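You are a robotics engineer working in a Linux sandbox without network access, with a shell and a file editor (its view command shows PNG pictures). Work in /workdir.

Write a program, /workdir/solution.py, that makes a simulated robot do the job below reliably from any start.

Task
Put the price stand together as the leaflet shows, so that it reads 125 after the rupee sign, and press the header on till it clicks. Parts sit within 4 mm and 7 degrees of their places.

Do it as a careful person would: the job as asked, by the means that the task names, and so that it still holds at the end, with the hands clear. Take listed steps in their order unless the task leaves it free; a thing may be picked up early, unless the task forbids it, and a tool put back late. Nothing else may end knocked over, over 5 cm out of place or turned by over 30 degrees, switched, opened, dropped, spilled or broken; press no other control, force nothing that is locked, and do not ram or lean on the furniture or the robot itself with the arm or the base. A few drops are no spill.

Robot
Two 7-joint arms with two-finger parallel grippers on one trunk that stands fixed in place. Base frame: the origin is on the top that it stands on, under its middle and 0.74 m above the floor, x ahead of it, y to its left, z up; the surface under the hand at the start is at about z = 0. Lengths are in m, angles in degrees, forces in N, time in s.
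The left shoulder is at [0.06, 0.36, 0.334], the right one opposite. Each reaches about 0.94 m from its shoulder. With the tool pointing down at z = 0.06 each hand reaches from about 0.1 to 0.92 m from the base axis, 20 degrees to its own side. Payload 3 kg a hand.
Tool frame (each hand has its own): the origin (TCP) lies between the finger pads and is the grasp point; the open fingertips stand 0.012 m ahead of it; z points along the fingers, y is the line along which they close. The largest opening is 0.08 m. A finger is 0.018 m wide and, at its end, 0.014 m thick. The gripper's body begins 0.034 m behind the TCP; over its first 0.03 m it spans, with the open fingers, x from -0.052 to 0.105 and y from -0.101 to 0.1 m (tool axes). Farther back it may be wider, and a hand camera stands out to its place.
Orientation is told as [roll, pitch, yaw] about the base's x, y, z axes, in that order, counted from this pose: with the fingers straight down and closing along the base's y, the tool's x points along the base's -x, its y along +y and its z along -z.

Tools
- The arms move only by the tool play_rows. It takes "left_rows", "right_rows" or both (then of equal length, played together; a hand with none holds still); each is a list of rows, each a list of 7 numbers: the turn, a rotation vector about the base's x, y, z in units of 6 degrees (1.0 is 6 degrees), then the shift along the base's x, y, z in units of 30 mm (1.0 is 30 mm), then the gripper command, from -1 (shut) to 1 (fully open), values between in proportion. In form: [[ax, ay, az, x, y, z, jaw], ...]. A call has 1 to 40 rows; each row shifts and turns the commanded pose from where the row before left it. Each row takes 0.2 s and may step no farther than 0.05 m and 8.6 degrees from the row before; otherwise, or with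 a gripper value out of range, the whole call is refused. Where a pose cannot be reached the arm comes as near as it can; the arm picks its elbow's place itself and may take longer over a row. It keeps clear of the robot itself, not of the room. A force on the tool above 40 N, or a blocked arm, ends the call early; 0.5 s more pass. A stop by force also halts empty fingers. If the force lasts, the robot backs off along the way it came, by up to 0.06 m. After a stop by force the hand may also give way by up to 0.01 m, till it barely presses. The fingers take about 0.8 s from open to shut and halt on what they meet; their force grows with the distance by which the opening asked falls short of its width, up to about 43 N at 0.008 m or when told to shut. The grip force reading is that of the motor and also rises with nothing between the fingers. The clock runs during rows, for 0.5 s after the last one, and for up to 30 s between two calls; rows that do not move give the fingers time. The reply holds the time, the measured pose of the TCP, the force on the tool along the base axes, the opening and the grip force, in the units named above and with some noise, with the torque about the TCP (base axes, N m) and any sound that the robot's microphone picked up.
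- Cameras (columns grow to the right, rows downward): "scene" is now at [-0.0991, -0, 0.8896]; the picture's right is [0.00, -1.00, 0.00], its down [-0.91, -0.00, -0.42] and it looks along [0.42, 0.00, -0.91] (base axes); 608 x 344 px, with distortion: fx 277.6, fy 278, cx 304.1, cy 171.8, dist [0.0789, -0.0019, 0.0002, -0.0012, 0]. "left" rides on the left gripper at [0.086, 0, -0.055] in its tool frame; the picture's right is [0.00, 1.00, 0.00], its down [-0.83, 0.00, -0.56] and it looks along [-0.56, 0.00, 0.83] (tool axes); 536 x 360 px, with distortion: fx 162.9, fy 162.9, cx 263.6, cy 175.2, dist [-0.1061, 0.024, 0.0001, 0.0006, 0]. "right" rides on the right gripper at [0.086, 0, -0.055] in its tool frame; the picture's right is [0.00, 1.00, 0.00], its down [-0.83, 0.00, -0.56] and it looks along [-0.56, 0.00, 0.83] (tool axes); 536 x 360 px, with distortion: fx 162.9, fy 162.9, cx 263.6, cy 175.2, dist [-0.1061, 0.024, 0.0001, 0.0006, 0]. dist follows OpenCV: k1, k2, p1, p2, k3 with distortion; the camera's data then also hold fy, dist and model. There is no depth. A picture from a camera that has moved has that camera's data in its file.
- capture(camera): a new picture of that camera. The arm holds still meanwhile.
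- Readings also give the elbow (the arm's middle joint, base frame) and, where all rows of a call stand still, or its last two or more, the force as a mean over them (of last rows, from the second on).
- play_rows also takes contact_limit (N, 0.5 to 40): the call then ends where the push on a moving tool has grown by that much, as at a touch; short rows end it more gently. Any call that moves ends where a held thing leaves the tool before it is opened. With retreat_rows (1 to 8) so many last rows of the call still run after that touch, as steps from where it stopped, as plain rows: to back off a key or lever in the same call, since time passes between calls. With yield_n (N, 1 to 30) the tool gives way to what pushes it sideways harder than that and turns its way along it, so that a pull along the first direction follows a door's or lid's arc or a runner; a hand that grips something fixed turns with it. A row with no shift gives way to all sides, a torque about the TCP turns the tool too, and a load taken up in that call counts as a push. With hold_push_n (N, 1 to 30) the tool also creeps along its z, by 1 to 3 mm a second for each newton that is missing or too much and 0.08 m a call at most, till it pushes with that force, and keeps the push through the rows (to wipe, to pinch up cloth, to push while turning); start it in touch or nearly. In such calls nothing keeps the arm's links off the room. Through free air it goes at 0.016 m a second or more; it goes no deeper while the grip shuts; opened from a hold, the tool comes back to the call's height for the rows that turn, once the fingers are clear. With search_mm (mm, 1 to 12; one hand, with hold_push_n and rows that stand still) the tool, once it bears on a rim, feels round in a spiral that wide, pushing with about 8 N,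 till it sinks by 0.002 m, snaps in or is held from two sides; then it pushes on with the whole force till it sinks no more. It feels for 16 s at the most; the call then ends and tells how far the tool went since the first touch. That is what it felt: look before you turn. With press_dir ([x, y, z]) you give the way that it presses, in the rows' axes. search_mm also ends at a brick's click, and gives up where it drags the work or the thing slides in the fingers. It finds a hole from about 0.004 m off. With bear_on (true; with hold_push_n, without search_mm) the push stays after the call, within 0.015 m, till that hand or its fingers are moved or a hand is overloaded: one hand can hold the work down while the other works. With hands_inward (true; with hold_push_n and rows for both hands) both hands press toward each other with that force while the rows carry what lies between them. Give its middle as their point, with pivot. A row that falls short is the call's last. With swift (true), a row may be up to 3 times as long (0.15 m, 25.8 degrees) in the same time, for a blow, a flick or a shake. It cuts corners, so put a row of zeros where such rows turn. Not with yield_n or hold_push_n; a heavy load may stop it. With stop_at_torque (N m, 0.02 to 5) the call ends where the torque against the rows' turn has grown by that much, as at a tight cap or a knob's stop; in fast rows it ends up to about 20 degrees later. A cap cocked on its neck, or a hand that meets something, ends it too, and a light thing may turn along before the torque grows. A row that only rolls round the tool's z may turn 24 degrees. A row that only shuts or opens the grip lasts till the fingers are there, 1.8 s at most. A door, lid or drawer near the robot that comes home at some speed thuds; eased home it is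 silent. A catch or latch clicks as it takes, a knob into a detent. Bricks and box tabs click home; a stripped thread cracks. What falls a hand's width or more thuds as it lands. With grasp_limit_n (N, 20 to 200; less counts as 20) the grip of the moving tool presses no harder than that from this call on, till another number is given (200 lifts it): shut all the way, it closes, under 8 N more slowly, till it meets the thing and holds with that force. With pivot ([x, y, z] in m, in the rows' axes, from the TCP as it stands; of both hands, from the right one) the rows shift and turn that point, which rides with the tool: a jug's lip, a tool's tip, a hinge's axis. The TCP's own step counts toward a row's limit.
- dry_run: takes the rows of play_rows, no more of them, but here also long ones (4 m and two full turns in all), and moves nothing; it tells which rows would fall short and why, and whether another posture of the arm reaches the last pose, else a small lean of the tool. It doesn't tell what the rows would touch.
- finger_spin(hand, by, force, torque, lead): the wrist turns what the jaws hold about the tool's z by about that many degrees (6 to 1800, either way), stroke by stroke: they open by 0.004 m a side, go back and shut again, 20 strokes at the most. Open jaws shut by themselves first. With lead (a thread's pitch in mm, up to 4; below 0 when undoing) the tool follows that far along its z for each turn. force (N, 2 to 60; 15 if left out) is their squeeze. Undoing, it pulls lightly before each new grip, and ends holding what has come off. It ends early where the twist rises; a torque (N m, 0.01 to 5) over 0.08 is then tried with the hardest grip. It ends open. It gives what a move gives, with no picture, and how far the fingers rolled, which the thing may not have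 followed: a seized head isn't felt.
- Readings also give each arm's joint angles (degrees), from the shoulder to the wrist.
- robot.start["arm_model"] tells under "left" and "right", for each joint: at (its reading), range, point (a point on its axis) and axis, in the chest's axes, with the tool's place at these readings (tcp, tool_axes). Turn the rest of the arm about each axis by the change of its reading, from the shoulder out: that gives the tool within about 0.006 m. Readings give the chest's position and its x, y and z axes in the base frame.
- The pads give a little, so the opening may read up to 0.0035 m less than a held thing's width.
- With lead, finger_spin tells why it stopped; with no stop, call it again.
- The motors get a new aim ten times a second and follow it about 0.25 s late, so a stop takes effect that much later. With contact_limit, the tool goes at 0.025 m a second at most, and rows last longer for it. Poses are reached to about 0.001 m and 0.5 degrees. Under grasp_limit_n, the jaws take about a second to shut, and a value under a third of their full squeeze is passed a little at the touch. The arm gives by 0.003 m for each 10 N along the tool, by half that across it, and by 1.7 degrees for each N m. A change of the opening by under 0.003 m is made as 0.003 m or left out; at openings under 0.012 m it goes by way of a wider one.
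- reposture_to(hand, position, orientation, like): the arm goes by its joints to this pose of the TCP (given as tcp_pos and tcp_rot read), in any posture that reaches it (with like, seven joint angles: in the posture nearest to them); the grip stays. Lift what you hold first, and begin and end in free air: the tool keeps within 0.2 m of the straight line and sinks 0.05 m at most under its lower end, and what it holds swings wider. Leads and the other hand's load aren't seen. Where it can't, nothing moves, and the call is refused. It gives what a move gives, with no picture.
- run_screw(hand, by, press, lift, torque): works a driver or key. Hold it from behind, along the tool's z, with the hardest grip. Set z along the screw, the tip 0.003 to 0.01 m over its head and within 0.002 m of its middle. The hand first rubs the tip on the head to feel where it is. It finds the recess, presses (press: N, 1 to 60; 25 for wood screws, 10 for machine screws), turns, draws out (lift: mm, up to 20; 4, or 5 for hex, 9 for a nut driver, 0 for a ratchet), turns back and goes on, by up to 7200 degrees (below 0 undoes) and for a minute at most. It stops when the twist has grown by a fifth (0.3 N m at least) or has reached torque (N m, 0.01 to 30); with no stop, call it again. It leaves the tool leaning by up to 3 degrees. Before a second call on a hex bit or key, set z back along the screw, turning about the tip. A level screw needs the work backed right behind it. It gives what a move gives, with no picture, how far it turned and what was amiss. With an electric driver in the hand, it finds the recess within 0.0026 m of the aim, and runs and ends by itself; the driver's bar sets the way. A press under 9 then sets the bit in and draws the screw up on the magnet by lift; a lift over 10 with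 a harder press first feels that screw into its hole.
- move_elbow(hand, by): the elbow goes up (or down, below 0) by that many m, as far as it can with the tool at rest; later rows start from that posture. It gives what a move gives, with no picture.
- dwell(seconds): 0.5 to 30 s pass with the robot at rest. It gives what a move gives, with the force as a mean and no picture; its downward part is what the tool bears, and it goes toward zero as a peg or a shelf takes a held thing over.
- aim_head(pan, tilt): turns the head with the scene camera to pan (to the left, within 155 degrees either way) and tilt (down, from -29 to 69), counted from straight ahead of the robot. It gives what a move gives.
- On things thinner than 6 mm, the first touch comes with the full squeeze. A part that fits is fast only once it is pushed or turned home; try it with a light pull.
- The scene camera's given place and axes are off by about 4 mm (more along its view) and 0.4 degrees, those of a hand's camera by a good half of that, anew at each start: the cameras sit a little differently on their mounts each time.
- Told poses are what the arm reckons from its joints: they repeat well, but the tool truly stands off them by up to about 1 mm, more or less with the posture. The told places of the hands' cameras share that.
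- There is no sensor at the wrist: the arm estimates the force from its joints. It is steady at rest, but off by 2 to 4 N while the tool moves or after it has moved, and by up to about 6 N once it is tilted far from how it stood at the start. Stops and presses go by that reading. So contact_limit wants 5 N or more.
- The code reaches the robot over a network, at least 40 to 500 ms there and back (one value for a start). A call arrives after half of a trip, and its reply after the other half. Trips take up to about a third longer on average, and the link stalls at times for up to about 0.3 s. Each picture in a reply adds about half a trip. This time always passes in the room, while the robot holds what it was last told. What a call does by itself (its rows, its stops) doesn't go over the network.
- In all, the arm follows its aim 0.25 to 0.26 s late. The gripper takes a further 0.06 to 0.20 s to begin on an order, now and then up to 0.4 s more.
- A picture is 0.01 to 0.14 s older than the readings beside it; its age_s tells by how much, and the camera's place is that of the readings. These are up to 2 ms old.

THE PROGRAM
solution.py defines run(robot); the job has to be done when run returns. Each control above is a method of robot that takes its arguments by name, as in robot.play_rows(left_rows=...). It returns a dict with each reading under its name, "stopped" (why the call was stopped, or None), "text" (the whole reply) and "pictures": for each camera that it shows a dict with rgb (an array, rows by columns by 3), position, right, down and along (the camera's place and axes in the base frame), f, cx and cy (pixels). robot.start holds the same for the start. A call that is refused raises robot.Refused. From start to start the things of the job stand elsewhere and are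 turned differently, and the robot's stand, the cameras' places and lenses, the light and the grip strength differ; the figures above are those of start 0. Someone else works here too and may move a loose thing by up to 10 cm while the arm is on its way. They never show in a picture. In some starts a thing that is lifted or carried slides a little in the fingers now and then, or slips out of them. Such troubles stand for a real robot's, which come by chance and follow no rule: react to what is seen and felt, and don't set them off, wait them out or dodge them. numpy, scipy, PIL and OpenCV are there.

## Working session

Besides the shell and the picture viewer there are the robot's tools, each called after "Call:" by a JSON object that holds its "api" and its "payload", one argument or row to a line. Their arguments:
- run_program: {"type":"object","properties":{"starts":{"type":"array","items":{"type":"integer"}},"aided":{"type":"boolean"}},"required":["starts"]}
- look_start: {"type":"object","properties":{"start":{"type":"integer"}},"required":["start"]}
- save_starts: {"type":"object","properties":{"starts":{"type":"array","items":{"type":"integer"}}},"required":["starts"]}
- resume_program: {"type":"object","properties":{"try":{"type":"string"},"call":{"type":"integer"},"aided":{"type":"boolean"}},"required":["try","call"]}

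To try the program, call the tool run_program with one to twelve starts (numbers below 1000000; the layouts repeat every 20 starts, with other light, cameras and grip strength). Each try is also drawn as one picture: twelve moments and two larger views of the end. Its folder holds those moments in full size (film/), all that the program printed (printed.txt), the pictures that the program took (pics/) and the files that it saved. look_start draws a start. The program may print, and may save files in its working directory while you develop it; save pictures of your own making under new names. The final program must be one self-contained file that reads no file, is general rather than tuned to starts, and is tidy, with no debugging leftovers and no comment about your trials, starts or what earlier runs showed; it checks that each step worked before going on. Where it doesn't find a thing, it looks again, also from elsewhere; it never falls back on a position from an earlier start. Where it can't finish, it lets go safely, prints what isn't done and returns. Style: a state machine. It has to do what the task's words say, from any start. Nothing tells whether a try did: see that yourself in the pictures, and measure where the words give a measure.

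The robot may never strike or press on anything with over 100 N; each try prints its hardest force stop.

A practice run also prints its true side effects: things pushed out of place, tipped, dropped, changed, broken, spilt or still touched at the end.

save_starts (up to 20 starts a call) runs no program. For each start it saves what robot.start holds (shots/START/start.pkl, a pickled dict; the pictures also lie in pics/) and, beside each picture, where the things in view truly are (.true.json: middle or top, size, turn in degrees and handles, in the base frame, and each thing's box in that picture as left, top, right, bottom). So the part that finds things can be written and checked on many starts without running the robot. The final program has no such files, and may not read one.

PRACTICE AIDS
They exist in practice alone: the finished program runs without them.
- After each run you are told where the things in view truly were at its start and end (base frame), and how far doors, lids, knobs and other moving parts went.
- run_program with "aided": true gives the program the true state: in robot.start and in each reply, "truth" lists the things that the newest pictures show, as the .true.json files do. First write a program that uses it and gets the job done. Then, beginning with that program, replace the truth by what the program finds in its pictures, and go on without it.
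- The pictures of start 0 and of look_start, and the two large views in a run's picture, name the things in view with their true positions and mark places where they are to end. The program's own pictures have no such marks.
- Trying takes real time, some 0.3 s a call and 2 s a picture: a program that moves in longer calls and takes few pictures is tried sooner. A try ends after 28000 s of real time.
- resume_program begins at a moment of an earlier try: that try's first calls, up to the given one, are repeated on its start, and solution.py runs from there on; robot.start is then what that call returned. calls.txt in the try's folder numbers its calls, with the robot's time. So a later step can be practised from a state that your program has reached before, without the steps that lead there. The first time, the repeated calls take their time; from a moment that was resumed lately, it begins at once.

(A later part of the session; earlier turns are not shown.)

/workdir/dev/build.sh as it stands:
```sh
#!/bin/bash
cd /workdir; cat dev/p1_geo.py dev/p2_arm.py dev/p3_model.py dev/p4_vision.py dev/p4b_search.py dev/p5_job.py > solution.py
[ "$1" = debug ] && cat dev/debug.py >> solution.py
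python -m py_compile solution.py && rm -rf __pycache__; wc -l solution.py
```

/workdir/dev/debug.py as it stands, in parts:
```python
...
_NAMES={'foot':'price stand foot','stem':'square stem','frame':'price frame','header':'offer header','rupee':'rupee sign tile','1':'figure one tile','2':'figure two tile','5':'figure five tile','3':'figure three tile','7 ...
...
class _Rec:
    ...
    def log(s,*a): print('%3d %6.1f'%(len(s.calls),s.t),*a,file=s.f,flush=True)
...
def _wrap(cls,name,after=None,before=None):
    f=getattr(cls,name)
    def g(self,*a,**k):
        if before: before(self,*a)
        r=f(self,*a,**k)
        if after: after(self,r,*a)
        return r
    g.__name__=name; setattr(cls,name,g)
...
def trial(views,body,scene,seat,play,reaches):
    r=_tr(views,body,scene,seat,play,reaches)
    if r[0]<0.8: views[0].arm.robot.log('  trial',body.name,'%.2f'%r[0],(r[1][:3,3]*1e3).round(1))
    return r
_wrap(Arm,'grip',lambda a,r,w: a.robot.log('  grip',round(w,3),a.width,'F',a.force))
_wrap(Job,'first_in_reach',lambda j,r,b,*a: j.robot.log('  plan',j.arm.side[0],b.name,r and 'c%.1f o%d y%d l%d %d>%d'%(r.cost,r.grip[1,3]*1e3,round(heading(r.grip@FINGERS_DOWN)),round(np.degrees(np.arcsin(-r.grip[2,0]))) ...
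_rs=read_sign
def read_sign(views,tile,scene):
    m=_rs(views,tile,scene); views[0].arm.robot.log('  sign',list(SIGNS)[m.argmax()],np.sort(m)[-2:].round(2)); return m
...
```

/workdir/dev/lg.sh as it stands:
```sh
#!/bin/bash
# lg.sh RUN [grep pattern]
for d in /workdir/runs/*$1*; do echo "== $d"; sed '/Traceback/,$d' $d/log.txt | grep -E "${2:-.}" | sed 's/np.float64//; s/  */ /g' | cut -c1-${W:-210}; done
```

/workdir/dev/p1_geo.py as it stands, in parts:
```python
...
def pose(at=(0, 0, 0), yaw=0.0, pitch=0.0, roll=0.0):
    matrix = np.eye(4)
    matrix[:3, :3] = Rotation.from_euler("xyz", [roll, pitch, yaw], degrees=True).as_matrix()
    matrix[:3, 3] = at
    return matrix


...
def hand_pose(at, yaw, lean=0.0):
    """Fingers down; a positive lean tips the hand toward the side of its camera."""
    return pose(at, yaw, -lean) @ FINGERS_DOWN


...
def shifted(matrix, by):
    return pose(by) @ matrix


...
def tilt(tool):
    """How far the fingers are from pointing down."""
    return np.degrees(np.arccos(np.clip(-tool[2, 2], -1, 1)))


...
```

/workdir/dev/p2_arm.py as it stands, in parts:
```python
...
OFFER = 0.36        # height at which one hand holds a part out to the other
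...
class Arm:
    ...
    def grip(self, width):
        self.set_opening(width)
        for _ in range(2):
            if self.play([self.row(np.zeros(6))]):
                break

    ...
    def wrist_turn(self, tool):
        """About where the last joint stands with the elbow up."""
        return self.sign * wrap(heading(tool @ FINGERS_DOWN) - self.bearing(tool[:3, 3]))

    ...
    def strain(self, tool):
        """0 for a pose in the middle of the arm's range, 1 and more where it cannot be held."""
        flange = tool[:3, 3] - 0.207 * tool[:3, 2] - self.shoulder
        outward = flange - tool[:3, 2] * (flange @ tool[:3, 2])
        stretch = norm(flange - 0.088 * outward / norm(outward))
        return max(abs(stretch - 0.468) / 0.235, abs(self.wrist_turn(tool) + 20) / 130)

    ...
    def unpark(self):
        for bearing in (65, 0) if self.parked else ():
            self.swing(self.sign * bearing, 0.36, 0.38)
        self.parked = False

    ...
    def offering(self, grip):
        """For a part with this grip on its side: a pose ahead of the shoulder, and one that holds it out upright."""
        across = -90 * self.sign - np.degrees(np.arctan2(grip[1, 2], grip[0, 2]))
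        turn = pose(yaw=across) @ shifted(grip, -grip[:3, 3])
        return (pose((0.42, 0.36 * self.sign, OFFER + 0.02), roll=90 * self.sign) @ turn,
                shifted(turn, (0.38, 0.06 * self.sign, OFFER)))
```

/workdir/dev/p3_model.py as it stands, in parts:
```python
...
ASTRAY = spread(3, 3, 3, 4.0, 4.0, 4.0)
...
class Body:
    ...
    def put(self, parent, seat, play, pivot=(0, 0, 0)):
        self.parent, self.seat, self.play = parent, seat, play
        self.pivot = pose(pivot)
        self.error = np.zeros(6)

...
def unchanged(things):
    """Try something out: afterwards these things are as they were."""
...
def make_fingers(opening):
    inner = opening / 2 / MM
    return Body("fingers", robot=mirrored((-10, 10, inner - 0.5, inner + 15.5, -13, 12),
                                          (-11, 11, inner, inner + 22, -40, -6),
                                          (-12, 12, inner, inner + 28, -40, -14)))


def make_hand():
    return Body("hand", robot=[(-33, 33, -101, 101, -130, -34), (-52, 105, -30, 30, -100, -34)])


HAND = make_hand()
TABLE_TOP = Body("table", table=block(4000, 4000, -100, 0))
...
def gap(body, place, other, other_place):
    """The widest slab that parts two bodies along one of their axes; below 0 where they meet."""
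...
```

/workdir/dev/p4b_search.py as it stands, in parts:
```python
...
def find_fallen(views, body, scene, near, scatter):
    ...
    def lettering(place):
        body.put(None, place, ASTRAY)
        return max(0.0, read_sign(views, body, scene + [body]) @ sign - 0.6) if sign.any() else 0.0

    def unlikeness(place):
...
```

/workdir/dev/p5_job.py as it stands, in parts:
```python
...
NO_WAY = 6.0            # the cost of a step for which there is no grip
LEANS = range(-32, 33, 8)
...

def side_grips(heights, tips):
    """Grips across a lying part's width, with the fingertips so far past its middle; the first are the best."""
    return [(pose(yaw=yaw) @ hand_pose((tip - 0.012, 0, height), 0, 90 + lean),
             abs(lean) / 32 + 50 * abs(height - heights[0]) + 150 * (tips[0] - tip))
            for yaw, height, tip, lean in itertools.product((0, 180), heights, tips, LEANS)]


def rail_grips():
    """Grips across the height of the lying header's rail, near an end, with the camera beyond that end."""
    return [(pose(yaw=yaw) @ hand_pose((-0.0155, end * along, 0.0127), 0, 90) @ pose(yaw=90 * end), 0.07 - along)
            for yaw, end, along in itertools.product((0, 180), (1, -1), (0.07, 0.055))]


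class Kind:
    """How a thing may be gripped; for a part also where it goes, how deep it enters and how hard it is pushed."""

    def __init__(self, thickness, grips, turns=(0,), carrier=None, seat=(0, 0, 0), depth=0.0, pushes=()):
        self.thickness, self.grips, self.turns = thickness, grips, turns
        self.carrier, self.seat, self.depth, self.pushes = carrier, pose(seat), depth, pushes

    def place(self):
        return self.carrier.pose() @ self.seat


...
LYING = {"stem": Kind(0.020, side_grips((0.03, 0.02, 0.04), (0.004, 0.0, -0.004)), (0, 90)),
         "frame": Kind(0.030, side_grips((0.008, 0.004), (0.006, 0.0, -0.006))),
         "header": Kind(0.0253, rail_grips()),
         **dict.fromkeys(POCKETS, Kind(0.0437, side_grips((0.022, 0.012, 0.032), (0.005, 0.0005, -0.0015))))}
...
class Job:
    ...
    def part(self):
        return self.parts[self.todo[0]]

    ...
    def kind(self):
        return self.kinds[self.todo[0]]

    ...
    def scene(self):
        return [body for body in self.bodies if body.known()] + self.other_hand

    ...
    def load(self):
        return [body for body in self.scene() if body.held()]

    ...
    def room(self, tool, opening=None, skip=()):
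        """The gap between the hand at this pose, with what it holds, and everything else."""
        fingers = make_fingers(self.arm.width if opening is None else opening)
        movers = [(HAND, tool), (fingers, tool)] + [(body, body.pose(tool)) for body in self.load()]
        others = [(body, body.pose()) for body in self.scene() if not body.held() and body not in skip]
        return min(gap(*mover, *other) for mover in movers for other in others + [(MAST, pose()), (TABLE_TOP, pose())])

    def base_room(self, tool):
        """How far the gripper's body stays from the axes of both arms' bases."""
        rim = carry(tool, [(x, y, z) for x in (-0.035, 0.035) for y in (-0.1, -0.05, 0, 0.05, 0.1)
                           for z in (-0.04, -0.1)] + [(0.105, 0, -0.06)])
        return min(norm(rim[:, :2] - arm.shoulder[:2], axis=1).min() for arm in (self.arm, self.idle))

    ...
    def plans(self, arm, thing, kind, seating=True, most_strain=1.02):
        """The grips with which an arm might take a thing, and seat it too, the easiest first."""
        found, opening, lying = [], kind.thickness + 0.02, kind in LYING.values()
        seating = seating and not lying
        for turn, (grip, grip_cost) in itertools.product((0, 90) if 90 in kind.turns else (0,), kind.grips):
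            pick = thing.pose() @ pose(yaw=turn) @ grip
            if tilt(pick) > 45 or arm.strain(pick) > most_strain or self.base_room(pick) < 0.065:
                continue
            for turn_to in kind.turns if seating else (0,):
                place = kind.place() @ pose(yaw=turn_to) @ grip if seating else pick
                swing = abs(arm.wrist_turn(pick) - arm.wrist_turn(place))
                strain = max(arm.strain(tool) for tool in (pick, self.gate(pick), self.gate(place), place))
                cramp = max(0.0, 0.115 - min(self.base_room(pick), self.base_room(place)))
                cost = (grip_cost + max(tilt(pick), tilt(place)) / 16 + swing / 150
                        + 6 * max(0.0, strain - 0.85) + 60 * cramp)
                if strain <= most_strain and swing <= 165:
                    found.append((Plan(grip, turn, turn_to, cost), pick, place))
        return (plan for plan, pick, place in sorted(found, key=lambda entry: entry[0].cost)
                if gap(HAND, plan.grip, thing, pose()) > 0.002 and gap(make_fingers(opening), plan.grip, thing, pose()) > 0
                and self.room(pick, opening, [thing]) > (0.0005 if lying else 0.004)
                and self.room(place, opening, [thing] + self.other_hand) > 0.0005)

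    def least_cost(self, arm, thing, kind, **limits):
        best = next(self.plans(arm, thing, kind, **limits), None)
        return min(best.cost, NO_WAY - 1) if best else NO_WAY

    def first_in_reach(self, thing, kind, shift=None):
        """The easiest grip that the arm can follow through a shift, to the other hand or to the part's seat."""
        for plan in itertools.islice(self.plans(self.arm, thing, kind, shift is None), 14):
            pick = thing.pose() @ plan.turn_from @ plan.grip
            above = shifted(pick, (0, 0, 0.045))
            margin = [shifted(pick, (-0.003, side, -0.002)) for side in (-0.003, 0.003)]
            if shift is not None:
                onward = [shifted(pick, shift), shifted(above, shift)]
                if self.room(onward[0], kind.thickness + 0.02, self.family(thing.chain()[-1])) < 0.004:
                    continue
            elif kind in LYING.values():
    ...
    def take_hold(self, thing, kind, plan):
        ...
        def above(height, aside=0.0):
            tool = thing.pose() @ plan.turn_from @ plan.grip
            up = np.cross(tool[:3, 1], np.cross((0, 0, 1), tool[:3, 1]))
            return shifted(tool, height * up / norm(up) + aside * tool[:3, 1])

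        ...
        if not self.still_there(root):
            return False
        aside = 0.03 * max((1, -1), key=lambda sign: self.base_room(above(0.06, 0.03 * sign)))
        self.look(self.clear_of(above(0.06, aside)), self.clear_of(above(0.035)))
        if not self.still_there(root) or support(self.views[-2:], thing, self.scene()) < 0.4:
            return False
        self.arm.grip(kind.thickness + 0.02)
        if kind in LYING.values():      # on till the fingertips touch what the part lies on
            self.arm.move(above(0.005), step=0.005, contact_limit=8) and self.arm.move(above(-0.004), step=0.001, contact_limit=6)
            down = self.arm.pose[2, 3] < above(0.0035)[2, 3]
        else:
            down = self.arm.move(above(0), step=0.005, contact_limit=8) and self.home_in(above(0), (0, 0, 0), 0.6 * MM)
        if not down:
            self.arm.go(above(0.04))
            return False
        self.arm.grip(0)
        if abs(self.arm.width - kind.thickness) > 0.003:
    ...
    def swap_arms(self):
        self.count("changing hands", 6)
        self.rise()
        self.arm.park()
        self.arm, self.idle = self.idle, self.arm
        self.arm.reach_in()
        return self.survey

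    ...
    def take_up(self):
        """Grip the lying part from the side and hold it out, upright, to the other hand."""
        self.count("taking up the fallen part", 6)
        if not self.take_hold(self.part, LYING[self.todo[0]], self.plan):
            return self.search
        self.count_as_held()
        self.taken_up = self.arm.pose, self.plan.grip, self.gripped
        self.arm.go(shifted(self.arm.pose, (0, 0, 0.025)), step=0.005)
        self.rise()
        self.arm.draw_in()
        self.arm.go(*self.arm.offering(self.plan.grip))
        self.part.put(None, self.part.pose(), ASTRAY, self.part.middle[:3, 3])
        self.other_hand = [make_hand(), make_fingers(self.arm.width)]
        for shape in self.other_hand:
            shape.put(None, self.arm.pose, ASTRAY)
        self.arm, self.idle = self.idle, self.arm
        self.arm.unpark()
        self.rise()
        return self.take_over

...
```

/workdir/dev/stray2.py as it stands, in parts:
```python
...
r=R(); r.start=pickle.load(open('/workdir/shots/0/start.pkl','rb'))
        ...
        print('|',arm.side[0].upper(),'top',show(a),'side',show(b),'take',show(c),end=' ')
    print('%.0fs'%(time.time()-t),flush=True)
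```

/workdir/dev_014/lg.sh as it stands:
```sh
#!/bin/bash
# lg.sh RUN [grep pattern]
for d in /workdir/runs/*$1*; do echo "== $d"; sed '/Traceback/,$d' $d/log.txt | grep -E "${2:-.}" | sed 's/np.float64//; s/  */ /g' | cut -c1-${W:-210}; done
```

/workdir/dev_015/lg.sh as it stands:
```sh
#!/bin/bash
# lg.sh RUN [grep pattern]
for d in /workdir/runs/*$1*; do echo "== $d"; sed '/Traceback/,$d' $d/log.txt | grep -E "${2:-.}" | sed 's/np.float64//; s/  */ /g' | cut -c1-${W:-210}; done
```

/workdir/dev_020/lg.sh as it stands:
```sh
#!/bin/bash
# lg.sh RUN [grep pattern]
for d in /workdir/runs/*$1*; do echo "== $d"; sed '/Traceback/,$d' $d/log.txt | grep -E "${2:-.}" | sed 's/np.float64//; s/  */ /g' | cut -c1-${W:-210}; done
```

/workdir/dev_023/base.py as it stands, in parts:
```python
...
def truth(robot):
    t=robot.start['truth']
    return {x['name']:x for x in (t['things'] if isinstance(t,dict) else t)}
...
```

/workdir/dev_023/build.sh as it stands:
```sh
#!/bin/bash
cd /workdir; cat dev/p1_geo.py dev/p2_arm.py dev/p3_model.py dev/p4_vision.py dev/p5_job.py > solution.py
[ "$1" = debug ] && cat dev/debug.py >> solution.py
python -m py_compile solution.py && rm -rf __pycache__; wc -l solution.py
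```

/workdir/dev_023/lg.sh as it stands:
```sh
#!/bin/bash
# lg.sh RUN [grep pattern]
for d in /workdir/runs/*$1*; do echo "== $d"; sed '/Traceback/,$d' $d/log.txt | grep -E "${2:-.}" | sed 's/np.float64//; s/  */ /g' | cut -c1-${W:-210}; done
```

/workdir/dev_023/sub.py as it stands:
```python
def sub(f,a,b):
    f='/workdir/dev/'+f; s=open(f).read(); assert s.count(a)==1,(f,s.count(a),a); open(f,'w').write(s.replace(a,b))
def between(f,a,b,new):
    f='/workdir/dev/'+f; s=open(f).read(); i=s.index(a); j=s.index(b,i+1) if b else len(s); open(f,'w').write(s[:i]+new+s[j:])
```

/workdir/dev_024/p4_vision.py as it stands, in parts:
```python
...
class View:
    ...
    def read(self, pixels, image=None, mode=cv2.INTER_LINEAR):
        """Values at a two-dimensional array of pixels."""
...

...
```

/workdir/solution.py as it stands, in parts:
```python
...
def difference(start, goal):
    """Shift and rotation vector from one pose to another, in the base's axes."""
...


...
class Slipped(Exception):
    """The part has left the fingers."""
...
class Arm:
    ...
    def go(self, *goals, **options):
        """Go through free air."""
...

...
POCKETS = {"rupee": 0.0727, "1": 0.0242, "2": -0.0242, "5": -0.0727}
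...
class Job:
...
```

```bash
cd /workdir; cat > /tmp/why.py <<'E'
src=open('/workdir/dev/stray2.py').read().replace("    print('%.0fs'%(time.time()-t),flush=True)","""    part.put(None,P,ASTRAY); j.other_hand=[]; kind=LYING[name]; print('bottom dir',(-P[:3,2]*100).round())
    for flip in (0,180):
      for arm in (j.arm,j.idle):
        rows=[]
        for turn,(g,c) in itertools.product(kind.turns,kind.grips):
            T=P@pose(yaw=turn)@g@pose(yaw=flip)
            if tilt(T)>45: continue
            rm=min((gap(m,T,b,b.pose()),m.name+'/'+b.name) for m in(HAND,make_fingers(kind.thickness+0.02)) for b in j.scene() if b is not part)
            tb=min(gap(m,T,TABLE_TOP,pose()) for m in(HAND,make_fingers(kind.thickness+0.02)))
            rows.append((min((1.02-arm.strain(T))*100,(j.base_room(T)-0.065)*1e3,rm[0]*1e3,tb*1e3),'strain %.2f wt %d base %.0f room %.0f %s table %.1f tilt %d'%(arm.strain(T),arm.wrist_turn(T),j.base_room(T)*1e3,rm[0]*1e3,rm[1],tb*1e3,tilt(T))))
        print('    ',flip,arm.side,max(rows)[1])
""")
exec(src)
E
python /tmp/why.py 140:5 140:header 141:2 151:stem 152:stem 152:2 151:5 140:stem | sed 's/None/-/g; s/  */ /g; s/\. / /g;s/\.\]/]/g' | cut -c1-220
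```

```text
140:5 [296 -83 1] [ 0.6 -0.2 -2.2] t89/90 up1 | L top - side - take - | R top - side - take - bottom dir [-95 -30 -1]
 0 left strain 0.79 wt 82 base 232 room -17 fingers/tile holder table -1.4 tilt 24
 0 right strain 0.94 wt 33 base 232 room -17 fingers/tile holder table -1.4 tilt 24
 180 left strain 0.60 wt -97 base 223 room -17 fingers/tile holder table -1.8 tilt 32
 180 right strain 0.97 wt -146 base 223 room -17 fingers/tile holder table -1.8 tilt 32
140:stem [176 267 23] [ 0.8 1.6 -1 ] t109/110 up0 | L top - side - take - | R top - side c4.9 [12 -0 20] take c0.1 [ 0 0 73] bottom dir [94 11 33]
 0 left strain 1.41 wt -139 base 98 room -34 hand/header table 23.7 tilt 12
 0 right strain 0.68 wt -108 base 68 room 2 hand/header table 27.7 tilt 11
 180 left strain 1.41 wt 40 base 98 room 5 fingers/parts holder table 23.7 tilt 12
 180 right strain 0.70 wt 71 base 80 room 14 fingers/parts holder table 32.6 tilt 3
140:header [310 278 31] [ 0.2 1.4 -0 ] t78/80 up1 | L top - side - take - | R top - side - take - bottom dir [-98 -11 -19]
 0 left strain 1.17 wt 129 base 175 room -10 hand/frame table 22.6 tilt 11
 0 right strain 0.26 wt -28 base 162 room -2 hand/frame table 22.6 tilt 11
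 180 left strain 1.17 wt -50 base 175 room 4 fingers/parts holder table 22.6 tilt 11
 180 right strain 0.74 wt -23 base 97 room 5 fingers/parts holder table 23.0 tilt 11
141:2 [ 326 -107 40] [ 0.1 0.7 -1.6] t89/90 up0 | L top - side - take - | R top - side - take - bottom dir [24 97 -0]
 0 left strain 0.34 wt -44 base 338 room -7 fingers/5 table 26.3 tilt 32
 0 right strain 1.29 wt 147 base 319 room -15 fingers/5 table 26.4 tilt 32
 180 left strain 1.19 wt 134 base 278 room -15 fingers/5 table 38.3 tilt 23
 180 right strain 0.23 wt -31 base 338 room -7 fingers/5 table 37.8 tilt 32
151:5 [137 -94 1] [-1.1 0.1 -1.6] t90/90 up0 | L top - side c2.2 [14 -0 32] take - | R top - side - take - bottom dir [100 -3 0]
 0 left strain 0.63 wt -101 base 169 room 1 hand/frame table 1.2 tilt 8
 0 right strain 1.04 wt -104 base 168 room 22 hand/frame table -1.0 tilt 32
 180 left strain 0.76 wt 78 base 169 room 1 hand/frame table 1.2 tilt 8
 180 right strain 1.05 wt 71 base 169 room 5 hand/frame table -2.5 tilt 24
151:stem [174 242 23] [-0.5 -0.3 -1.4] t110/111 up0 | L top - side - take - | R top - side - take - bottom dir [92 19 35]
 0 left strain 1.39 wt -126 base 88 room -33 hand/header table 23.3 tilt 11
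 0 right strain 0.73 wt -114 base 64 room -0 hand/header table 23.3 tilt 12
 180 left strain 1.39 wt 53 base 88 room 6 fingers/parts holder table 23.3 tilt 11
 180 right strain 0.66 wt 65 base 80 room 14 fingers/parts holder table 32.0 tilt 3
152:2 [ 384 -185 2] [-0.3 -1.1 -1.2] t89/90 up1 | L top - side - take - | R top - side - take - bottom dir [32 95 -0]
 0 left strain 0.24 wt -51 base 308 room -15 fingers/tile holder table 0.1 tilt 16
 0 right strain 1.21 wt 137 base 280 room -19 fingers/tile holder table 2.4 tilt 1
 180 left strain 1.15 wt 128 base 308 room -15 fingers/tile holder table 0.1 tilt 16
 180 right strain 0.48 wt -40 base 308 room -15 fingers/tile holder table 0.1 tilt 16
152:stem [173 230 22] [-1.4 0.5 -1.6] t108/109 up0 | L top - side - take - | R top - side - take - bottom dir [90 29 32]
 0 left strain 1.40 wt -113 base 56 room -1 fingers/parts holder table 12.6 tilt 42
 0 right strain 0.76 wt -118 base 61 room -1 hand/header table 24.7 tilt 11
 180 left strain 1.40 wt 66 base 56 room -1 fingers/parts holder table -17.3 tilt 42
 180 right strain 0.63 wt 61 base 77 room 11 fingers/parts holder table 29.2 tilt 6
```

```bash
cd /workdir; python - <<'E'
exec(open('/workdir/dev/sub.py').read())
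f='p5_job.py'
between(f,'def side_grips','class Kind:','''def side_grips(heights, tips):
    """Grips across a lying part's width, with the fingertips so far past its middle; the first are the best."""
    return [(pose(yaw=yaw) @ hand_pose((tip - 0.012, 0, height), 0, 90 + lean) @ pose(yaw=roll),
             abs(lean) / 32 + 50 * abs(height - heights[0]) + 150 * (tips[0] - tip) + roll / 250)
            for yaw, roll, height, tip, lean in itertools.product((0, 180), (0, 180), heights, tips, LEANS)]


def rail_grips():
    """Grips across the height of the lying header's rail, off its middle to leave room for the other hand."""
    return [(pose(yaw=yaw) @ hand_pose((-0.0155, end * along, 0.0127), 0, 90) @ pose(yaw=roll), 10 * along)
            for yaw, roll, end, along in itertools.product((0, 180), (90, -90), (1, -1), (0.055, 0.07))]


''')
sub(f,'''        seating = seating and not lying
''','')
sub(f,'''            for turn_to in kind.turns if seating else (0,):
                place = kind.place() @ pose(yaw=turn_to) @ grip if seating else pick
                swing = abs(arm.wrist_turn(pick) - arm.wrist_turn(place))
''','''            for turn_to in kind.turns if seating and not lying else (0,):
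                place = arm.offering(grip)[0] if lying else kind.place() @ pose(yaw=turn_to) @ grip if seating else pick
                swing = abs(arm.wrist_turn(pick) - arm.wrist_turn(place)) * (not lying)
''')
sub(f,'''                and self.room(place, opening, [thing] + self.other_hand) > 0.0005)
''','''                and self.room(place, opening, [thing] + self.other_hand) > 0.0005
                and (not lying or self.can_pass(arm, plan.grip, kind.thickness)))

    def hold_out(self, tool, in_hand, opening):
        """Count the part as standing in the other hand, which has this pose."""
        self.part.put(None, tool @ in_hand, ASTRAY, self.part.middle[:3, 3])
        self.other_hand = [make_hand(), make_fingers(opening)]
        for shape in self.other_hand:
            shape.put(None, tool, ASTRAY)

    def can_pass(self, giver, grip, opening):
        """Whether the other arm would find a grip on the part that this one holds out."""
        with unchanged([self, self.part]):
            self.hold_out(giver.offering(grip)[1], pose((0, 0, -0.005)) @ inv(grip), opening)
            return self.least_cost(self.idle if giver is self.arm else self.arm, self.part, self.kind) < NO_WAY
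''')
between(f,'''        self.part.put(None, self.part.pose(), ASTRAY, self.part.middle[:3, 3])
        self.other_hand = [make''','''        self.arm, self.idle = self.idle, self.arm
        self.arm.unpark()''','''        self.hold_out(self.arm.pose, self.gripped, self.arm.width)
''')
sub(f,'above(-0.004)','above(-0.005)')
between('p2_arm.py','        across = -90 * self.sign',None,'''        for across in (90, 45):
            turn = pose(yaw=-np.degrees(np.arctan2(grip[1, 2], grip[0, 2]))) @ shifted(grip, -grip[:3, 3])
            ready = pose((0.42, 0.36 * self.sign, OFFER + 0.02), -across * self.sign, 90) @ turn
            if self.strain(ready) < 1:
                break
        return ready, pose((0.38 if across == 90 else 0.44, 0.06 * self.sign, OFFER), -across * self.sign) @ turn


''')
sub('p4b_search.py','''        return max(0.0, read_sign(views, body, scene + [body]) @ sign - 0.6) if sign.any() else 0.0
''','''        scores = read_sign(views, body, scene + [body]) if sign.any() else sign
        return scores @ sign - 0.6 if scores.any() else 0.0
''')
E
sed -i 's/^cache=.*/&/' dev/stray2.py; python - <<'E'
import pickle
c=pickle.load(open('/tmp/found.pkl','rb')); pickle.dump({k:v for k,v in c.items() if k.split(':')[1] in('stem','frame','header')},open('/tmp/found.pkl','wb'))
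E
timeout 570 python dev/stray2.py | sed 's/None/-/g; s/  */ /g; s/\. / /g;s/\.\]/]/g; s/top - //g; s/side - take -//g'
```

```text
140:1 [ 298 -289 74] [ 0.5 -0.1 -0.4] t0/0 up1 | L top c0.2 [ 0 0 66]  | R  6s
140:5 [296 -83 1] [ 0.6 -0.2 -2.2] t89/90 up1 | L  | R  6s
140:stem [176 267 23] [ 0.8 1.6 -1 ] t109/110 up0 | L  | R side c4.7 [ 8 -0 20] take c0.1 [ 0 0 73] 0s
140:frame [400 304 25] [0.6 1.3 0.4] t108/108 up1 | L side c0.9 [-6 0 8] take c0.4 [ 0 0 68] | R side c1.7 [-6 0 8] take c0.7 [ 0 0 68] 0s
140:header [310 278 31] [ 0.2 1.4 -0 ] t78/80 up1 | L  | R side c2.4 [-16 55 13] take c1.2 [ 0 -20 50] 0s
141:2 [ 326 -107 40] [ 0.1 0.7 -1.6] t89/90 up0 | L  | R  5s
141:rupee [ 200 -183 1] [-0.5 1 -1.8] t89/90 up0 | L side c1.0 [14 -0 22] take c1.0 [ 0 0 66] | R  5s
141:stem [254 321 51] [-0.2 -1.6 -1.3] t17/16 up0 | L  | R top c0.9 [ 0 0 73]  0s
141:frame [396 334 57] [-0.5 -1 0.3] t0/0 up0 | L top c0.4 [ 0 0 68]  | R top c1.1 [ 0 0 68]  0s
141:header [355 333 37] [-0.7 -1.4 0 ] t72/72 up1 | L  | R side c1.9 [-16 -55 13] take c1.1 [ 0 20 50] 0s
144:1 [ 321 -281 38] [-0.2 0.8 -0.3] t125/125 up0 | L side c2.7 [14 -0 22] take c0.5 [ 0 0 66] | R  5s
144:rupee [ 328 -274 38] [ 8.1 -0.3 -5.1] t81/125 up1 | L side c2.2 [-14 0 12] take c0.7 [ 0 0 66] | R  9s
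144:stem [225 295 23] [-1.1 0.2 -1.1] t110/111 up0 | L  | R side c1.6 [12 -0 30] take c0.2 [ 0 0 73] 0s
144:header [355 300 36] [-1.1 -0.1 0.2] t73/73 up1 | L  | R side c1.8 [-16 55 13] take c0.8 [ 0 -20 50] 0s
144:frame [463 343 16] [-1 -0.5 0.1] t89/90 up1 | L side c2.1 [-18 0 8] take c0.7 [ 0 0 68] | R  0s
151:5 [137 -94 1] [-1.1 0.1 -1.6] t90/90 up0 | L  | R  6s
151:1 [ 238 -282 41] [-0.7 -0.5 -0.1] t108/108 up0 | L side c3.1 [14 -0 22] take c1.0 [ 0 0 66] | R  6s
151:stem [174 242 23] [-0.5 -0.3 -1.4] t110/111 up0 | L  | R side c5.1 [ 8 -0 30] take c0.3 [ 0 0 73] 0s
151:frame [416 281 14] [ 0 -0.4 -0.3] t94/95 up1 | L side c2.1 [-18 0 8] take c0.2 [ 0 0 68] | R side c2.1 [-18 0 8] take c0.9 [ 0 0 68] 0s
151:header [302 277 31] [ 0.3 0 -0.4] t80/80 up1 | L  | R side c1.3 [-16 -55 13] take c1.1 [ 0 20 50] 0s
152:2 [ 384 -185 2] [-0.3 -1.1 -1.2] t89/90 up1 | L  | R  6s
152:5 [ 248 -140 48] [-0.1 -0.9 -0.2] t15/15 up0 | L top c0.7 [ 0 0 66]  | R top c3.8 [ 0 8 66]  10s
152:stem [173 230 22] [-1.4 0.5 -1.6] t108/109 up0 | L  | R side c5.4 [ 8 -0 20] take c0.2 [ 0 0 73] 0s
152:frame [404 253 24] [-1.1 0.2 -0 ] t108/109 up1 | L side c0.9 [-6 0 8] take c0.3 [ 0 0 68] | R side c0.9 [-6 0 8] take c0.8 [ 0 0 68] 0s
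152:header [306 264 31] [-0.8 0.1 0.3] t80/80 up1 | L  | R side c1.4 [-16 -55 13] take c1.0 [ 0 20 50] 0s
157:5 [ 185 -120 2] [-0.7 0.4 -1 ] t89/90 up0 | L side c2.2 [14 -0 32] take c0.5 [ 0 0 66] | R  5s
157:1 [ 281 -424 2] [-0.8 0.4 -0.7] t90/90 up0 | L side c2.9 [14 -0 22] take c0.6 [ 0 0 66] | R  5s
157:stem [259 321 52] [-1 -0.7 -0.1] t16/17 up0 | L  | R top c2.0 [ 0 0 73]  0s
157:frame [470 288 12] [-1.2 -0.3 0 ] t96/98 up1 | L side c0.4 [-6 0 8] take c0.6 [ 0 0 68] | R side c1.2 [-6 0 8] take c0.5 [ 0 0 68] 0s
157:header [358 298 31] [-2 -0.6 -0.3] t79/80 up1 | L  | R side c1.4 [-16 -55 13] take c0.7 [ 0 20 50] 0s
```

```bash
cd /workdir; cat > dev/drop2.py <<'E'

# dev: let parts go on the first lift, to practise the recovery
_carry=Job.carry
def _dropping(j):
    if not hasattr(j,'_todrop'):
        j._rng=np.random.default_rng(int(abs(j.robot.start['pictures']['left']['rgb'].sum())))
        j._todrop=[n if n!='tile' else str(j._rng.choice(list(POCKETS))) for n in _DROP]
    if j.todo[0] in j._todrop:
        j._todrop.remove(j.todo[0]); r=j._rng
        j.arm.go(shifted(j.arm.pose,(r.uniform(0,.008),r.uniform(-.003,.003),r.uniform(.05,.16))))
        j.arm.laden=False; j.arm.grip(0.08); j.robot.log('DROP',j.todo[0]); raise Slipped()
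    return _carry(j)
_dropping.__name__='carry'; Job.carry=_dropping
E
cat >> dev/debug.py <<'E'
_ff=find_fallen
def find_fallen(views,body,scene,near,scatter):
    P=_ff(views,body,scene,near,scatter); rb=views[0].arm.robot; t=rb.truth.get(_NAMES[body.name])
    rb.log('  found',None if P is None else ((P@body.middle)[:3,3]*1e3).round(1),None if P is None else 'tilt %d up%d'%(np.degrees(np.arccos(P[2,2])),P[2,0]<0),'truth',t and (t['centre'],t['tilt']))
    return P
_wrap(Job,'take_hold',lambda j,r,thing,kind,plan: j.robot.log('  hold',r,(difference(thing.pose()@plan.turn_from@plan.grip,j.arm.pose)*U).round(1),'w%.1f'%(j.arm.width*1e3)) if thing.parent is None else None)
E
python - <<'E'
exec(open('/workdir/dev/sub.py').read())
sub('debug.py',"if r[0]<0.8: views","if r[0]<0.8 and not any(f.name=='find_fallen' for f in traceback.extract_stack()): views")
sub('debug.py',"'c%.1f o%d y%d l%d %d>%d'%(r.cost,r.grip[1,3]*1e3,","'c%.1f %s y%d l%d %d>%d'%(r.cost,(r.grip[:3,3]*1e3).round(),")
E
cat > dev/bd.sh <<'E'
#!/bin/bash
# debug build that drops the named parts once
cd /workdir; dev/build.sh debug >/dev/null; echo "_DROP='$*'.split()" >> solution.py; cat dev/drop2.py >> solution.py; python -m py_compile solution.py; rm -rf __pycache__
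E
chmod +x dev/bd.sh; dev/bd.sh stem frame tile header
```

```text
(no output)
```

Call:
{"api": "run_program", "payload": {
  "starts": [160,164],
  "aided": true
}}

```text
start 160: the program ran to its end; ended at 776 s after 444 calls; force stops 0; side effects: none; picture: runs/025_start160/film.png
truly, at the start (base frame, m): price stand foot middle [0.293, 0.029, 0.023], turned -23.0 degrees; square stem middle [0.213, 0.269, 0.049], turned -83.0 degrees; price frame middle [0.345, 0.285, 0.057], turned -83.0 degrees; rupee sign tile middle [0.235, -0.211, 0.043], turned -102.0 degrees; figure one tile middle [0.29, -0.289, 0.065], turned -102.0 degrees; figure two tile middle [0.317, -0.163, 0.065], turned -102.0 degrees; figure five tile middle [0.249, -0.149, 0.043], turned -102.0 degrees; offer header middle [0.271, 0.276, 0.053], turned -83.0 degrees; price stand leaflet middle [0.502, 0.031, 0.133], turned -90.0 degrees; figure three tile middle [0.303, -0.226, 0.065], turned -102.0 degrees; parts holder middle [0.281, 0.277, 0.017], turned -83.0 degrees; tile holder middle [0.269, -0.219, 0.02], turned -102.0 degrees; figure seven tile middle [0.221, -0.274, 0.043], turned -102.0 degrees
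truly, at the end (base frame, m): price stand foot middle [0.293, 0.029, 0.023], turned -23.0 degrees; square stem middle [0.293, 0.03, 0.057], turned -113.0 degrees; price frame middle [0.294, 0.031, 0.118], turned -113.0 degrees; rupee sign tile middle [0.322, 0.098, 0.14], turned -113.0 degrees; figure one tile middle [0.25, -0.287, 0.038], turned -102.0 degrees; figure two tile middle [0.317, -0.164, 0.065], turned -102.0 degrees; figure five tile middle [0.249, -0.148, 0.043], turned -102.0 degrees; offer header middle [0.27, 0.276, 0.053], turned -83.0 degrees; figure three tile middle [0.303, -0.226, 0.065], turned -102.0 degrees; figure seven tile middle [0.214, -0.272, 0.043], turned -102.0 degrees; tile holder middle [0.269, -0.219, 0.02], turned -102.0 degrees; rakhi packet middle [-0.035, -0.675, 0.009], turned -87.0 degrees; price stand leaflet middle [0.502, 0.031, 0.133], turned -90.0 degrees
Not done: 1, 2, 5, header (finding the part did not succeed)

start 164: the program ran to its end; ended at 401 s after 180 calls; force stops 0; side effects: none; picture: runs/025_start164/film.png
truly, at the start (base frame, m): price stand foot middle [0.302, 0.027, 0.023], turned -63.0 degrees; square stem middle [0.263, 0.298, 0.049], turned -87.0 degrees; price frame middle [0.396, 0.305, 0.057], turned -87.0 degrees; rupee sign tile middle [0.29, -0.205, 0.043], turned -90.0 degrees; figure one tile middle [0.36, -0.269, 0.065], turned -90.0 degrees; figure two tile middle [0.36, -0.141, 0.065], turned -90.0 degrees; figure five tile middle [0.29, -0.141, 0.043], turned -90.0 degrees; offer header middle [0.321, 0.301, 0.053], turned -87.0 degrees; price stand leaflet middle [0.559, 0.112, 0.133], turned -94.0 degrees; figure three tile middle [0.36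, -0.205, 0.065], turned -90.0 degrees; tile holder middle [0.325, -0.205, 0.02], turned -90.0 degrees; figure seven tile middle [0.29, -0.269, 0.043], turned -90.0 degrees; parts holder middle [0.331, 0.301, 0.017], turned -87.0 degrees
truly, at the end (base frame, m): price stand foot middle [0.302, 0.027, 0.023], turned -63.0 degrees; square stem middle [0.263, 0.298, 0.049], turned -87.0 degrees; price frame middle [0.396, 0.305, 0.057], turned -87.0 degrees; rupee sign tile middle [0.29, -0.205, 0.043], turned -90.0 degrees; figure one tile middle [0.36, -0.269, 0.065], turned -90.0 degrees; figure two tile middle [0.36, -0.141, 0.065], turned -90.0 degrees; figure five tile middle [0.29, -0.141, 0.043], turned -90.0 degrees; offer header middle [0.321, 0.301, 0.053], turned -87.0 degrees; figure three tile middle [0.36, -0.205, 0.065], turned -90.0 degrees; tile holder middle [0.325, -0.205, 0.02], turned -90.0 degrees; figure seven tile middle [0.29, -0.269, 0.043], turned -90.0 degrees; price stand leaflet middle [0.559, 0.112, 0.133], turned -94.0 degrees; rakhi packet middle [0.015, -0.675, 0.009], turned -87.0 degrees
Not done: stem, frame, rupee, 1, 2, 5, header (finding the part did not succeed)
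```

```bash
cd /workdir; W=190 dev/lg.sh 025_start164 | sed -n '/PICK/,$p' | head -70; echo; W=170 dev/lg.sh 025_start160 '[A-Z]{4}|found|plan|hold|dry|!!|noted' | sed -n '/DROP/,$p' | head -110
```

```text
 37 77.0 PICK ['stem'] r 
 39 82.0 trial parts holder 0.45 [320.7 302.9 -0.4]
 39 82.0 trial parts holder 0.76 [326.4 303.7 0.7]
 39 82.0 track True 1 parts s0.75 T[-4. 3. -8.2]/1.0/t0 ; stem s0.47 [ 0.1 0.3 -0. 0. 0. 0.1] T[-3.8 1.6 -0.7]/1.1/t0
 43 87.1 trial parts holder 0.76 [327.2 303.5 0.5]
 43 87.1 trial parts holder 0.75 [327.2 303.5 0.5]
 43 87.1 track True 3 parts s0.75 T[-3.3 2.2 -7.5]/0.7/t0 ; stem s0.20 [ 0.1 0.3 0. -0. 0. 0.1] T[-3.1 1.2 0.1]/0.8/t0
 43 87.1 seen take_hold stem 0.15 z 6.0
 43 87.1 SURVEY ['stem'] r 
 52 107.3 trial parts holder 0.73 [326.6 305.4 -3. ]
 52 107.3 trial parts holder 0.73 [325.5 297.9 0.4]
 52 107.3 trial parts holder 0.74 [325.4 297.8 0.2]
 52 107.3 trial parts holder 0.54 [427.3 303.7 0.9]
 52 107.3 track True 4 foot s0.84 T[-0.3 -3.6 -0.7]/1.1/t0 ; parts s0.68 T[-2.9 -2.3 -8.1]/0.8/t0 ; stem s0.46 [-0.1 0.4 0. -0. 0.2 0.1] T[-2.8 -3.5 -0.6]/0.9/t0
 52 107.3 CHOOSE ['stem'] r 
 53 107.3 plan r stem c0.3 [ 0. 0. 73.] y-90 l0 90>90
 53 107.3 PICK ['stem'] r 
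 55 115.8 track True 1 parts s0.85 T[-3.6 -0.9 -8.5]/0.6/t0 ; stem s0.62 [-0. 0. -0. 0. -0. -0.1] T[-3.6 -2.2 -1.1]/0.5/t0
 59 120.7 trial parts holder 0.76 [326.9 300.2 0.4]
 59 120.7 trial parts holder 0.73 [327.3 300.6 0.3]
 59 120.7 track True 3 parts s0.76 T[-4.1 -0.8 -7.6]/0.6/t0 ; stem s0.78 [ 0.3 0. -0. -0. 0.1 -0.1] T[-3.8 -2. -0.2]/0.5/t0
 59 120.7 seen take_hold stem 0.76 z 6.0
 60 123.4 grip 0.04 0.04 F [-0.6 0.2 -1.6]
 62 126.9 home_in True [ 0.17 -0.19 0.28 0.15 0.07 0.13] F [ 0.7 -0.6 -0.6]
 63 128.7 grip 0 0.0202 F [-0.5 0.2 -0.2]
 64 128.7 noted [-0.6 -0.8 -0. 0.4 -0. -0.1] T[-3.2 -0.6 -0.2]/-0.3/t0 s0.89
 67 134.5 grip 0.08 0.0796 F [ 1.4 -1.2 -0.8]
 67 134.5 DROP stem
 67 134.5 LOST ['stem'] r h=85.1 F=[ 1.4 -1.2 -0.8] w=79.6 
 68 136.6 grip 0.036 0.0364 F [ 1.4 -1.1 -0.7]
 69 138.7 SEARCH ['stem'] r 
 83 158.7 trial parts holder 0.53 [325.5 299.2 -0.2]
 83 158.7 trial parts holder 0.57 [326.2 299.4 -0.5]
 83 158.7 trial parts holder 0.27 [214.9 292.4 -0.4]
 83 158.7 track True 6 parts s0.94 T[ 0.3 0.4 -9. ]/0.8/t0
 83 158.7 trial stem 0.64 [-68.1 0.1 5.6]
 83 158.7 found [229. 350.7 2.6] tilt 84 up1 truth ([0.263, 0.298, 0.049], 0)
 83 158.7 CHOOSE ['stem'] r 
 83 158.7 SEARCH ['stem'] r 
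 96 192.4 track True 6 parts s0.92 T[ 0.4 0.3 -8.7]/0.8/t0
 96 192.4 trial stem 0.64 [-68. -0.2 5.8]
 96 192.4 found None None truth ([0.263, 0.298, 0.049], 0)
 96 192.4 CHOOSE ['stem'] r 
 96 192.4 SEARCH ['stem'] r 
109 223.9 track True 6 parts s0.92 T[-1.1 0.4 -8.9]/0.8/t0
109 223.9 trial stem 0.61 [-67.7 0.3 6. ]
109 223.9 found None None truth ([0.263, 0.298, 0.049], 0)
109 223.9 CHOOSE ['stem'] r 
109 223.9 SEARCH ['stem'] r 
109 223.9 SWAP_ARMS ['stem'] r 
116 254.2 SURVEY ['stem'] l 
124 266.6 track True 4 foot s0.98 T[-1. 0.4 -0.6]/0.4/t0
124 266.6 CHOOSE ['stem'] l 
124 266.6 SEARCH ['stem'] l 
124 266.6 SWAP_ARMS ['stem'] l 
131 288.6 SURVEY ['stem'] r 
139 300.8 track True 4 foot s0.98 T[ 0.5 -0.7 -1.7]/1.0/t0
139 300.8 CHOOSE ['stem'] r 
139 300.8 SEARCH ['stem'] r 
152 325.4 track True 6 parts s0.92 T[ 0.1 0.1 -8.4]/0.7/t0
152 325.4 trial stem 0.68 [-68.1 -0.1 5.9]
152 325.4 found None None truth ([0.263, 0.298, 0.049], 0)
152 325.4 CHOOSE ['stem'] r 
152 325.4 SEARCH ['stem'] r 
165 357.6 track True 6 parts s0.92 T[-1. 0.2 -8.6]/0.6/t0
165 357.6 trial stem 0.56 [-67.9 0.1 6. ]
165 357.6 found None None truth ([0.263, 0.298, 0.049], 0)
165 357.6 CHOOSE ['stem'] r 
165 357.6 SEARCH ['stem'] r 
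165 357.6 SWAP_ARMS ['stem'] r 

 50 86.0 DROP stem
 50 86.0 LOST ['stem'] r h=122.5 F=[-1. 0.9 -2.9] w=80.0 
 52 89.0 SEARCH ['stem'] r 
 66 110.1 found [211.8 269.6 48.4] tilt 1 up0 truth ([0.213, 0.269, 0.049], 0)
 66 110.1 CHOOSE ['stem'] r 
 67 110.1 plan r stem c0.7 [ 0. 0. 73.] y90 l0 0>90
 67 110.1 PICK ['stem'] r 
 73 122.2 seen take_hold stem 0.61 z 7.7
 78 129.1 hold True [ 0.5 -0.4 2.1 -0.2 0.1 0.1] w20.0
 79 129.1 noted [ 0.1 1.9 0.7 -1.1 -0. 0.2] T[-1.6 -0.3 0.2]/-0.4/t1 s0.67
 80 131.2 CARRY ['stem'] r h=17.7 F=[-1.1 0.6 -3.1] w=20.0 
 83 135.9 ALIGN ['stem'] r h=208.7 F=[-1. 0.5 -2.1] w=20.0 
 87 139.9 SLIDE stem [-3.9 0.4 1.2 -0.2 -1.2 0.1] T[-1.5 -0.3 0.4]/-0.4/t2
 91 144.6 ALIGN ['stem'] r h=52.1 F=[-0.9 0. -3.1] w=20.0 
 93 145.6 SLIDE stem [-3.1 0.4 1. -0.2 -1.1 0. ] T[-1.5 0.3 0.7]/-0.5/t2
 98 150.2 SLIDE stem [-3.2 0.5 1. -0.3 -1.1 0.1] T[-2. -0.4 0.6]/-0.5/t2
 99 151.9 ALIGN ['stem'] r h=51.9 F=[ 1.1 0.7 -4.6] w=20.0 
101 152.9 SLIDE stem [-2.3 0.6 0.8 -0.4 -0.8 0.1] T[-1.9 0. 0.2]/0.0/t2
106 157.5 INSERT ['stem'] r h=39.1 F=[-1. 1.6 -3.3] w=20.0 D [-3.1 0.4 1.9] mount [ 0.18 0.81 1.5 -0.17 0.2 0.07]
111 170.5 !! play_rows {'hold_push_n': 10, 'search_mm': 3, 'press_dir': [0, 0, -1]} STOP the right tool went since the first touch: [0.0037, -0.0014, -0.0307] | stopped i
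111 170.5 PRESS ['stem'] r h=1.8 F=[ 1.2 1.2 -1.8] w=20.0 
112 172.8 RELEASE ['stem'] r h=1.8 F=[ 0.4 -0.1 -1.7] w=20.0 
114 175.7 CHECK ['stem'] r h=41.8 F=[-1.7 1.6 -4.8] w=36.0 
118 178.4 CHOOSE ['frame'] r 
120 181.2 plan r frame c0.2 [ 0. 0. 68.] y90 l0 0>0
120 181.2 PICK ['frame'] r 
126 187.7 seen take_hold frame 0.89 z 18.0
130 193.7 noted [ 1. 0. 0. 0.1 0. -0. ] T[-0.9 1.5 -0.2]/-0.6/t0 s0.81
132 197.4 !! play_rows {} STOP stopped in row 3 (right hand): the held thing left the tool; the commanded pose is now the measured one
132 197.4 LOST ['frame'] r h=41.2 F=[ 1.8 2. -1.9] w=0.0 
134 200.4 SEARCH ['frame'] r 
148 219.4 trial parts holder 0.77 [279.1 277.6 -0.3]
148 219.4 found [343.6 285.3 54.9] tilt 0 up1 truth ([0.344, 0.285, 0.057], 0)
148 219.4 CHOOSE ['frame'] r 
149 219.4 plan r frame c0.2 [ 0. 0. 68.] y90 l0 0>0
149 219.4 PICK ['frame'] r 
151 242.7 hold False [ 0.3 0.7 215.7 -0.1 -0.2 -0. ] w60.0
151 242.7 SEARCH ['frame'] r 
164 260.9 trial parts holder 0.79 [279.7 277.6 -0. ]
164 260.9 trial parts holder 0.79 [279.8 277.6 0.1]
164 260.9 found [343.7 285.2 56.8] tilt 0 up0 truth ([0.344, 0.285, 0.057], 0)
164 260.9 CHOOSE ['frame'] r 
165 260.9 plan r frame c0.2 [ 0. 0. 68.] y90 l0 0>0
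165 260.9 PICK ['frame'] r 
171 288.0 seen take_hold frame 0.90 z 17.9
175 295.0 hold True [-0.1 -0.2 -0.1 0.1 0.1 0.1] w14.0
176 295.0 noted [ 1.2 -0.7 -0.5 0.6 0.1 0.1] T[ 0.1 -0.4 0.4]/-0.3/t1 s0.82
177 297.5 CARRY ['frame'] r h=-33.8 F=[-1.8 1. -3.7] w=14.0 
180 302.3 ALIGN ['frame'] r h=154.4 F=[ 0.1 1.5 -1.5] w=14.0 
187 309.9 INSERT ['frame'] r h=27.1 F=[-0.9 0.6 -3.6] w=14.0 D [-0.1 -0.1 0.5] mount [-0.01 -0.55 -0.15 -0.08 0.17 0.08]
194 321.7 PRESS ['frame'] r h=0.7 F=[-1.6 -0.8 -2.1] w=14.0 
195 324.4 RELEASE ['frame'] r h=0.7 F=[ 0.9 0.2 -3. ] w=14.0 
197 327.2 CHECK ['frame'] r h=40.2 F=[-1.4 2.5 -2.7] w=30.0 
201 330.3 CHOOSE ['rupee'] r 
202 333.4 SWAP_ARMS ['rupee'] r 
209 351.9 SURVEY ['rupee'] l 
217 362.0 CHOOSE ['rupee'] l 
218 362.0 plan l rupee c0.3 [ 0. 0. 66.] y-90 l0 0>0
218 362.0 PICK ['rupee'] l 
224 369.7 seen take_hold rupee 0.93 z 8.0
228 375.3 noted [-1. 0.4 -0.1 -0.1 0. 0.3] T[ 1. -0.2 0.2]/-0.8/t1 s0.67
229 377.6 CARRY ['rupee'] l h=-73.3 F=[-1.3 0.2 -0.3] w=4.4 
230 379.0 !! play_rows {} STOP stopped in row 4 (left hand): the held thing left the tool; the commanded pose is now the measured one
230 379.0 LOST ['rupee'] l h=21.6 F=[-3. -1.3 0.3] w=0.0 
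232 381.8 SEARCH ['rupee'] l 
246 400.7 found [ 236.6 -205.5 48.2] tilt 35 up1 truth ([0.236, -0.207, 0.049], 36)
246 400.7 CHOOSE ['rupee'] l 
247 400.7 plan l rupee c2.2 [ 0. 0. 66.] y-90 l-32 0>0
247 400.7 PICK ['rupee'] l 
253 415.2 seen take_hold rupee 0.91 z 20.7
256 420.4 hold True [ 0.1 0.2 -0.1 0.2 0.1 0.2] w5.0
257 420.4 noted [0. 0. 0. 0. 0. 0.] T[0.4 1.2 0.3]/-0.5/t36 s0.00
258 422.5 CARRY ['rupee'] l h=-60.7 F=[-0.7 0.8 0.6] w=5.0 
261 427.7 ALIGN ['rupee'] l h=126.7 F=[-0.9 -0.2 0. ] w=5.0 
268 434.5 INSERT ['rupee'] l h=56.7 F=[-0.6 2.2 0.9] w=5.0 D [1. 1. 1.] mount [-0.76 -0.21 -0.15 -0.27 0.37 -0.01]
274 446.7 PRESS ['rupee'] l h=-0.1 F=[-1.2 1.9 0.6] w=5.0 
274 446.7 RELEASE ['rupee'] l h=-0.1 F=[-1.2 1.9 0.6] w=5.0 
276 449.5 CHECK ['rupee'] l h=40.0 F=[-1.3 0.7 -0.1] w=21.0 
280 452.3 CHOOSE ['1'] l 
282 454.6 plan l 1 c0.3 [ 0. 0. 66.] y-90 l0 0>0
282 454.6 PICK ['1'] l 
288 461.7 seen take_hold 1 0.90 z 30.0
292 467.2 noted [-0.9 0.2 -0.2 -0.1 -0. 0.1] T[ 0.4 -0.3 -0.3]/-0.4/t1 s0.69
295 472.1 DROP 1
295 472.1 LOST ['1'] l h=-6.3 F=[-0.8 1.4 -1.2] w=79.8 
297 475.3 SEARCH ['1'] l 
311 494.2 found [ 249.6 -288.4 36.5] tilt 124 up0 truth ([0.249, -0.29, 0.038], 125)
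311 494.2 CHOOSE ['1'] l 
312 494.2 plan l 1 c2.9 [12. -0. 12.] y180 l74 0>0
312 494.2 TAKE_UP ['1'] l 
318 507.9 seen take_hold 1 0.93 z 57.3
322 516.2 hold True [ 0. -0.5 -5.5 0.1 0.3 -0.2] w43.1
329 538.0 TAKE_OVER ['1'] r 
335 544.8 LAY_BACK ['1'] r 
343 568.6 CHOOSE ['1'] l 
345 570.5 dry (row 7: the arm would meet the other arm; short by 0.086 m and 0.0 degrees
346 570.5 dry (row 7: the arm would meet the other arm; short by 0.085 m and 0.0 degrees
347 570.5 dry (row 8: the arm would meet the robot's body; short by 0.031 m and 0.0 degrees
348 570.5 dry (row 7: the arm would meet the other arm; short by 0.108 m and 3.0 degrees
349 570.5 dry (row 6: the arm would meet the other arm; short by 0.0 m and 3.0 degrees
349 570.5 plan l 1 None
349 570.5 SEARCH ['1'] l 
362 601.4 found [ 250.1 -285.7 36.5] tilt 54 up0 truth ([0.25, -0.287, 0.038], 125)
362 601.4 CHOOSE ['1'] l 
362 601.4 SEARCH ['1'] l 
373 628.3 !! play_rows {} left hand out of reach, approached as far as the arm can: row 4 (row 4: the arm would meet the other arm; short by 0.004 m and 6.0 degrees)
375 629.6 !! play_rows {} left hand out of reach, approached as far as the arm can: row 1 (row 1: the arm would meet the other arm; short by 0.025 m and 0.0 degrees)
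375 629.6 found [ 249.7 -286. 37.2] tilt 54 up0 truth ([0.25, -0.287, 0.038], 125)
375 629.6 CHOOSE ['1'] l 
376 638.7 !! play_rows {} left hand out of reach, approached as far as the arm can: row 1 (row 1: the arm would meet the other arm; short by 0.025 m and 0.0 degrees)
```

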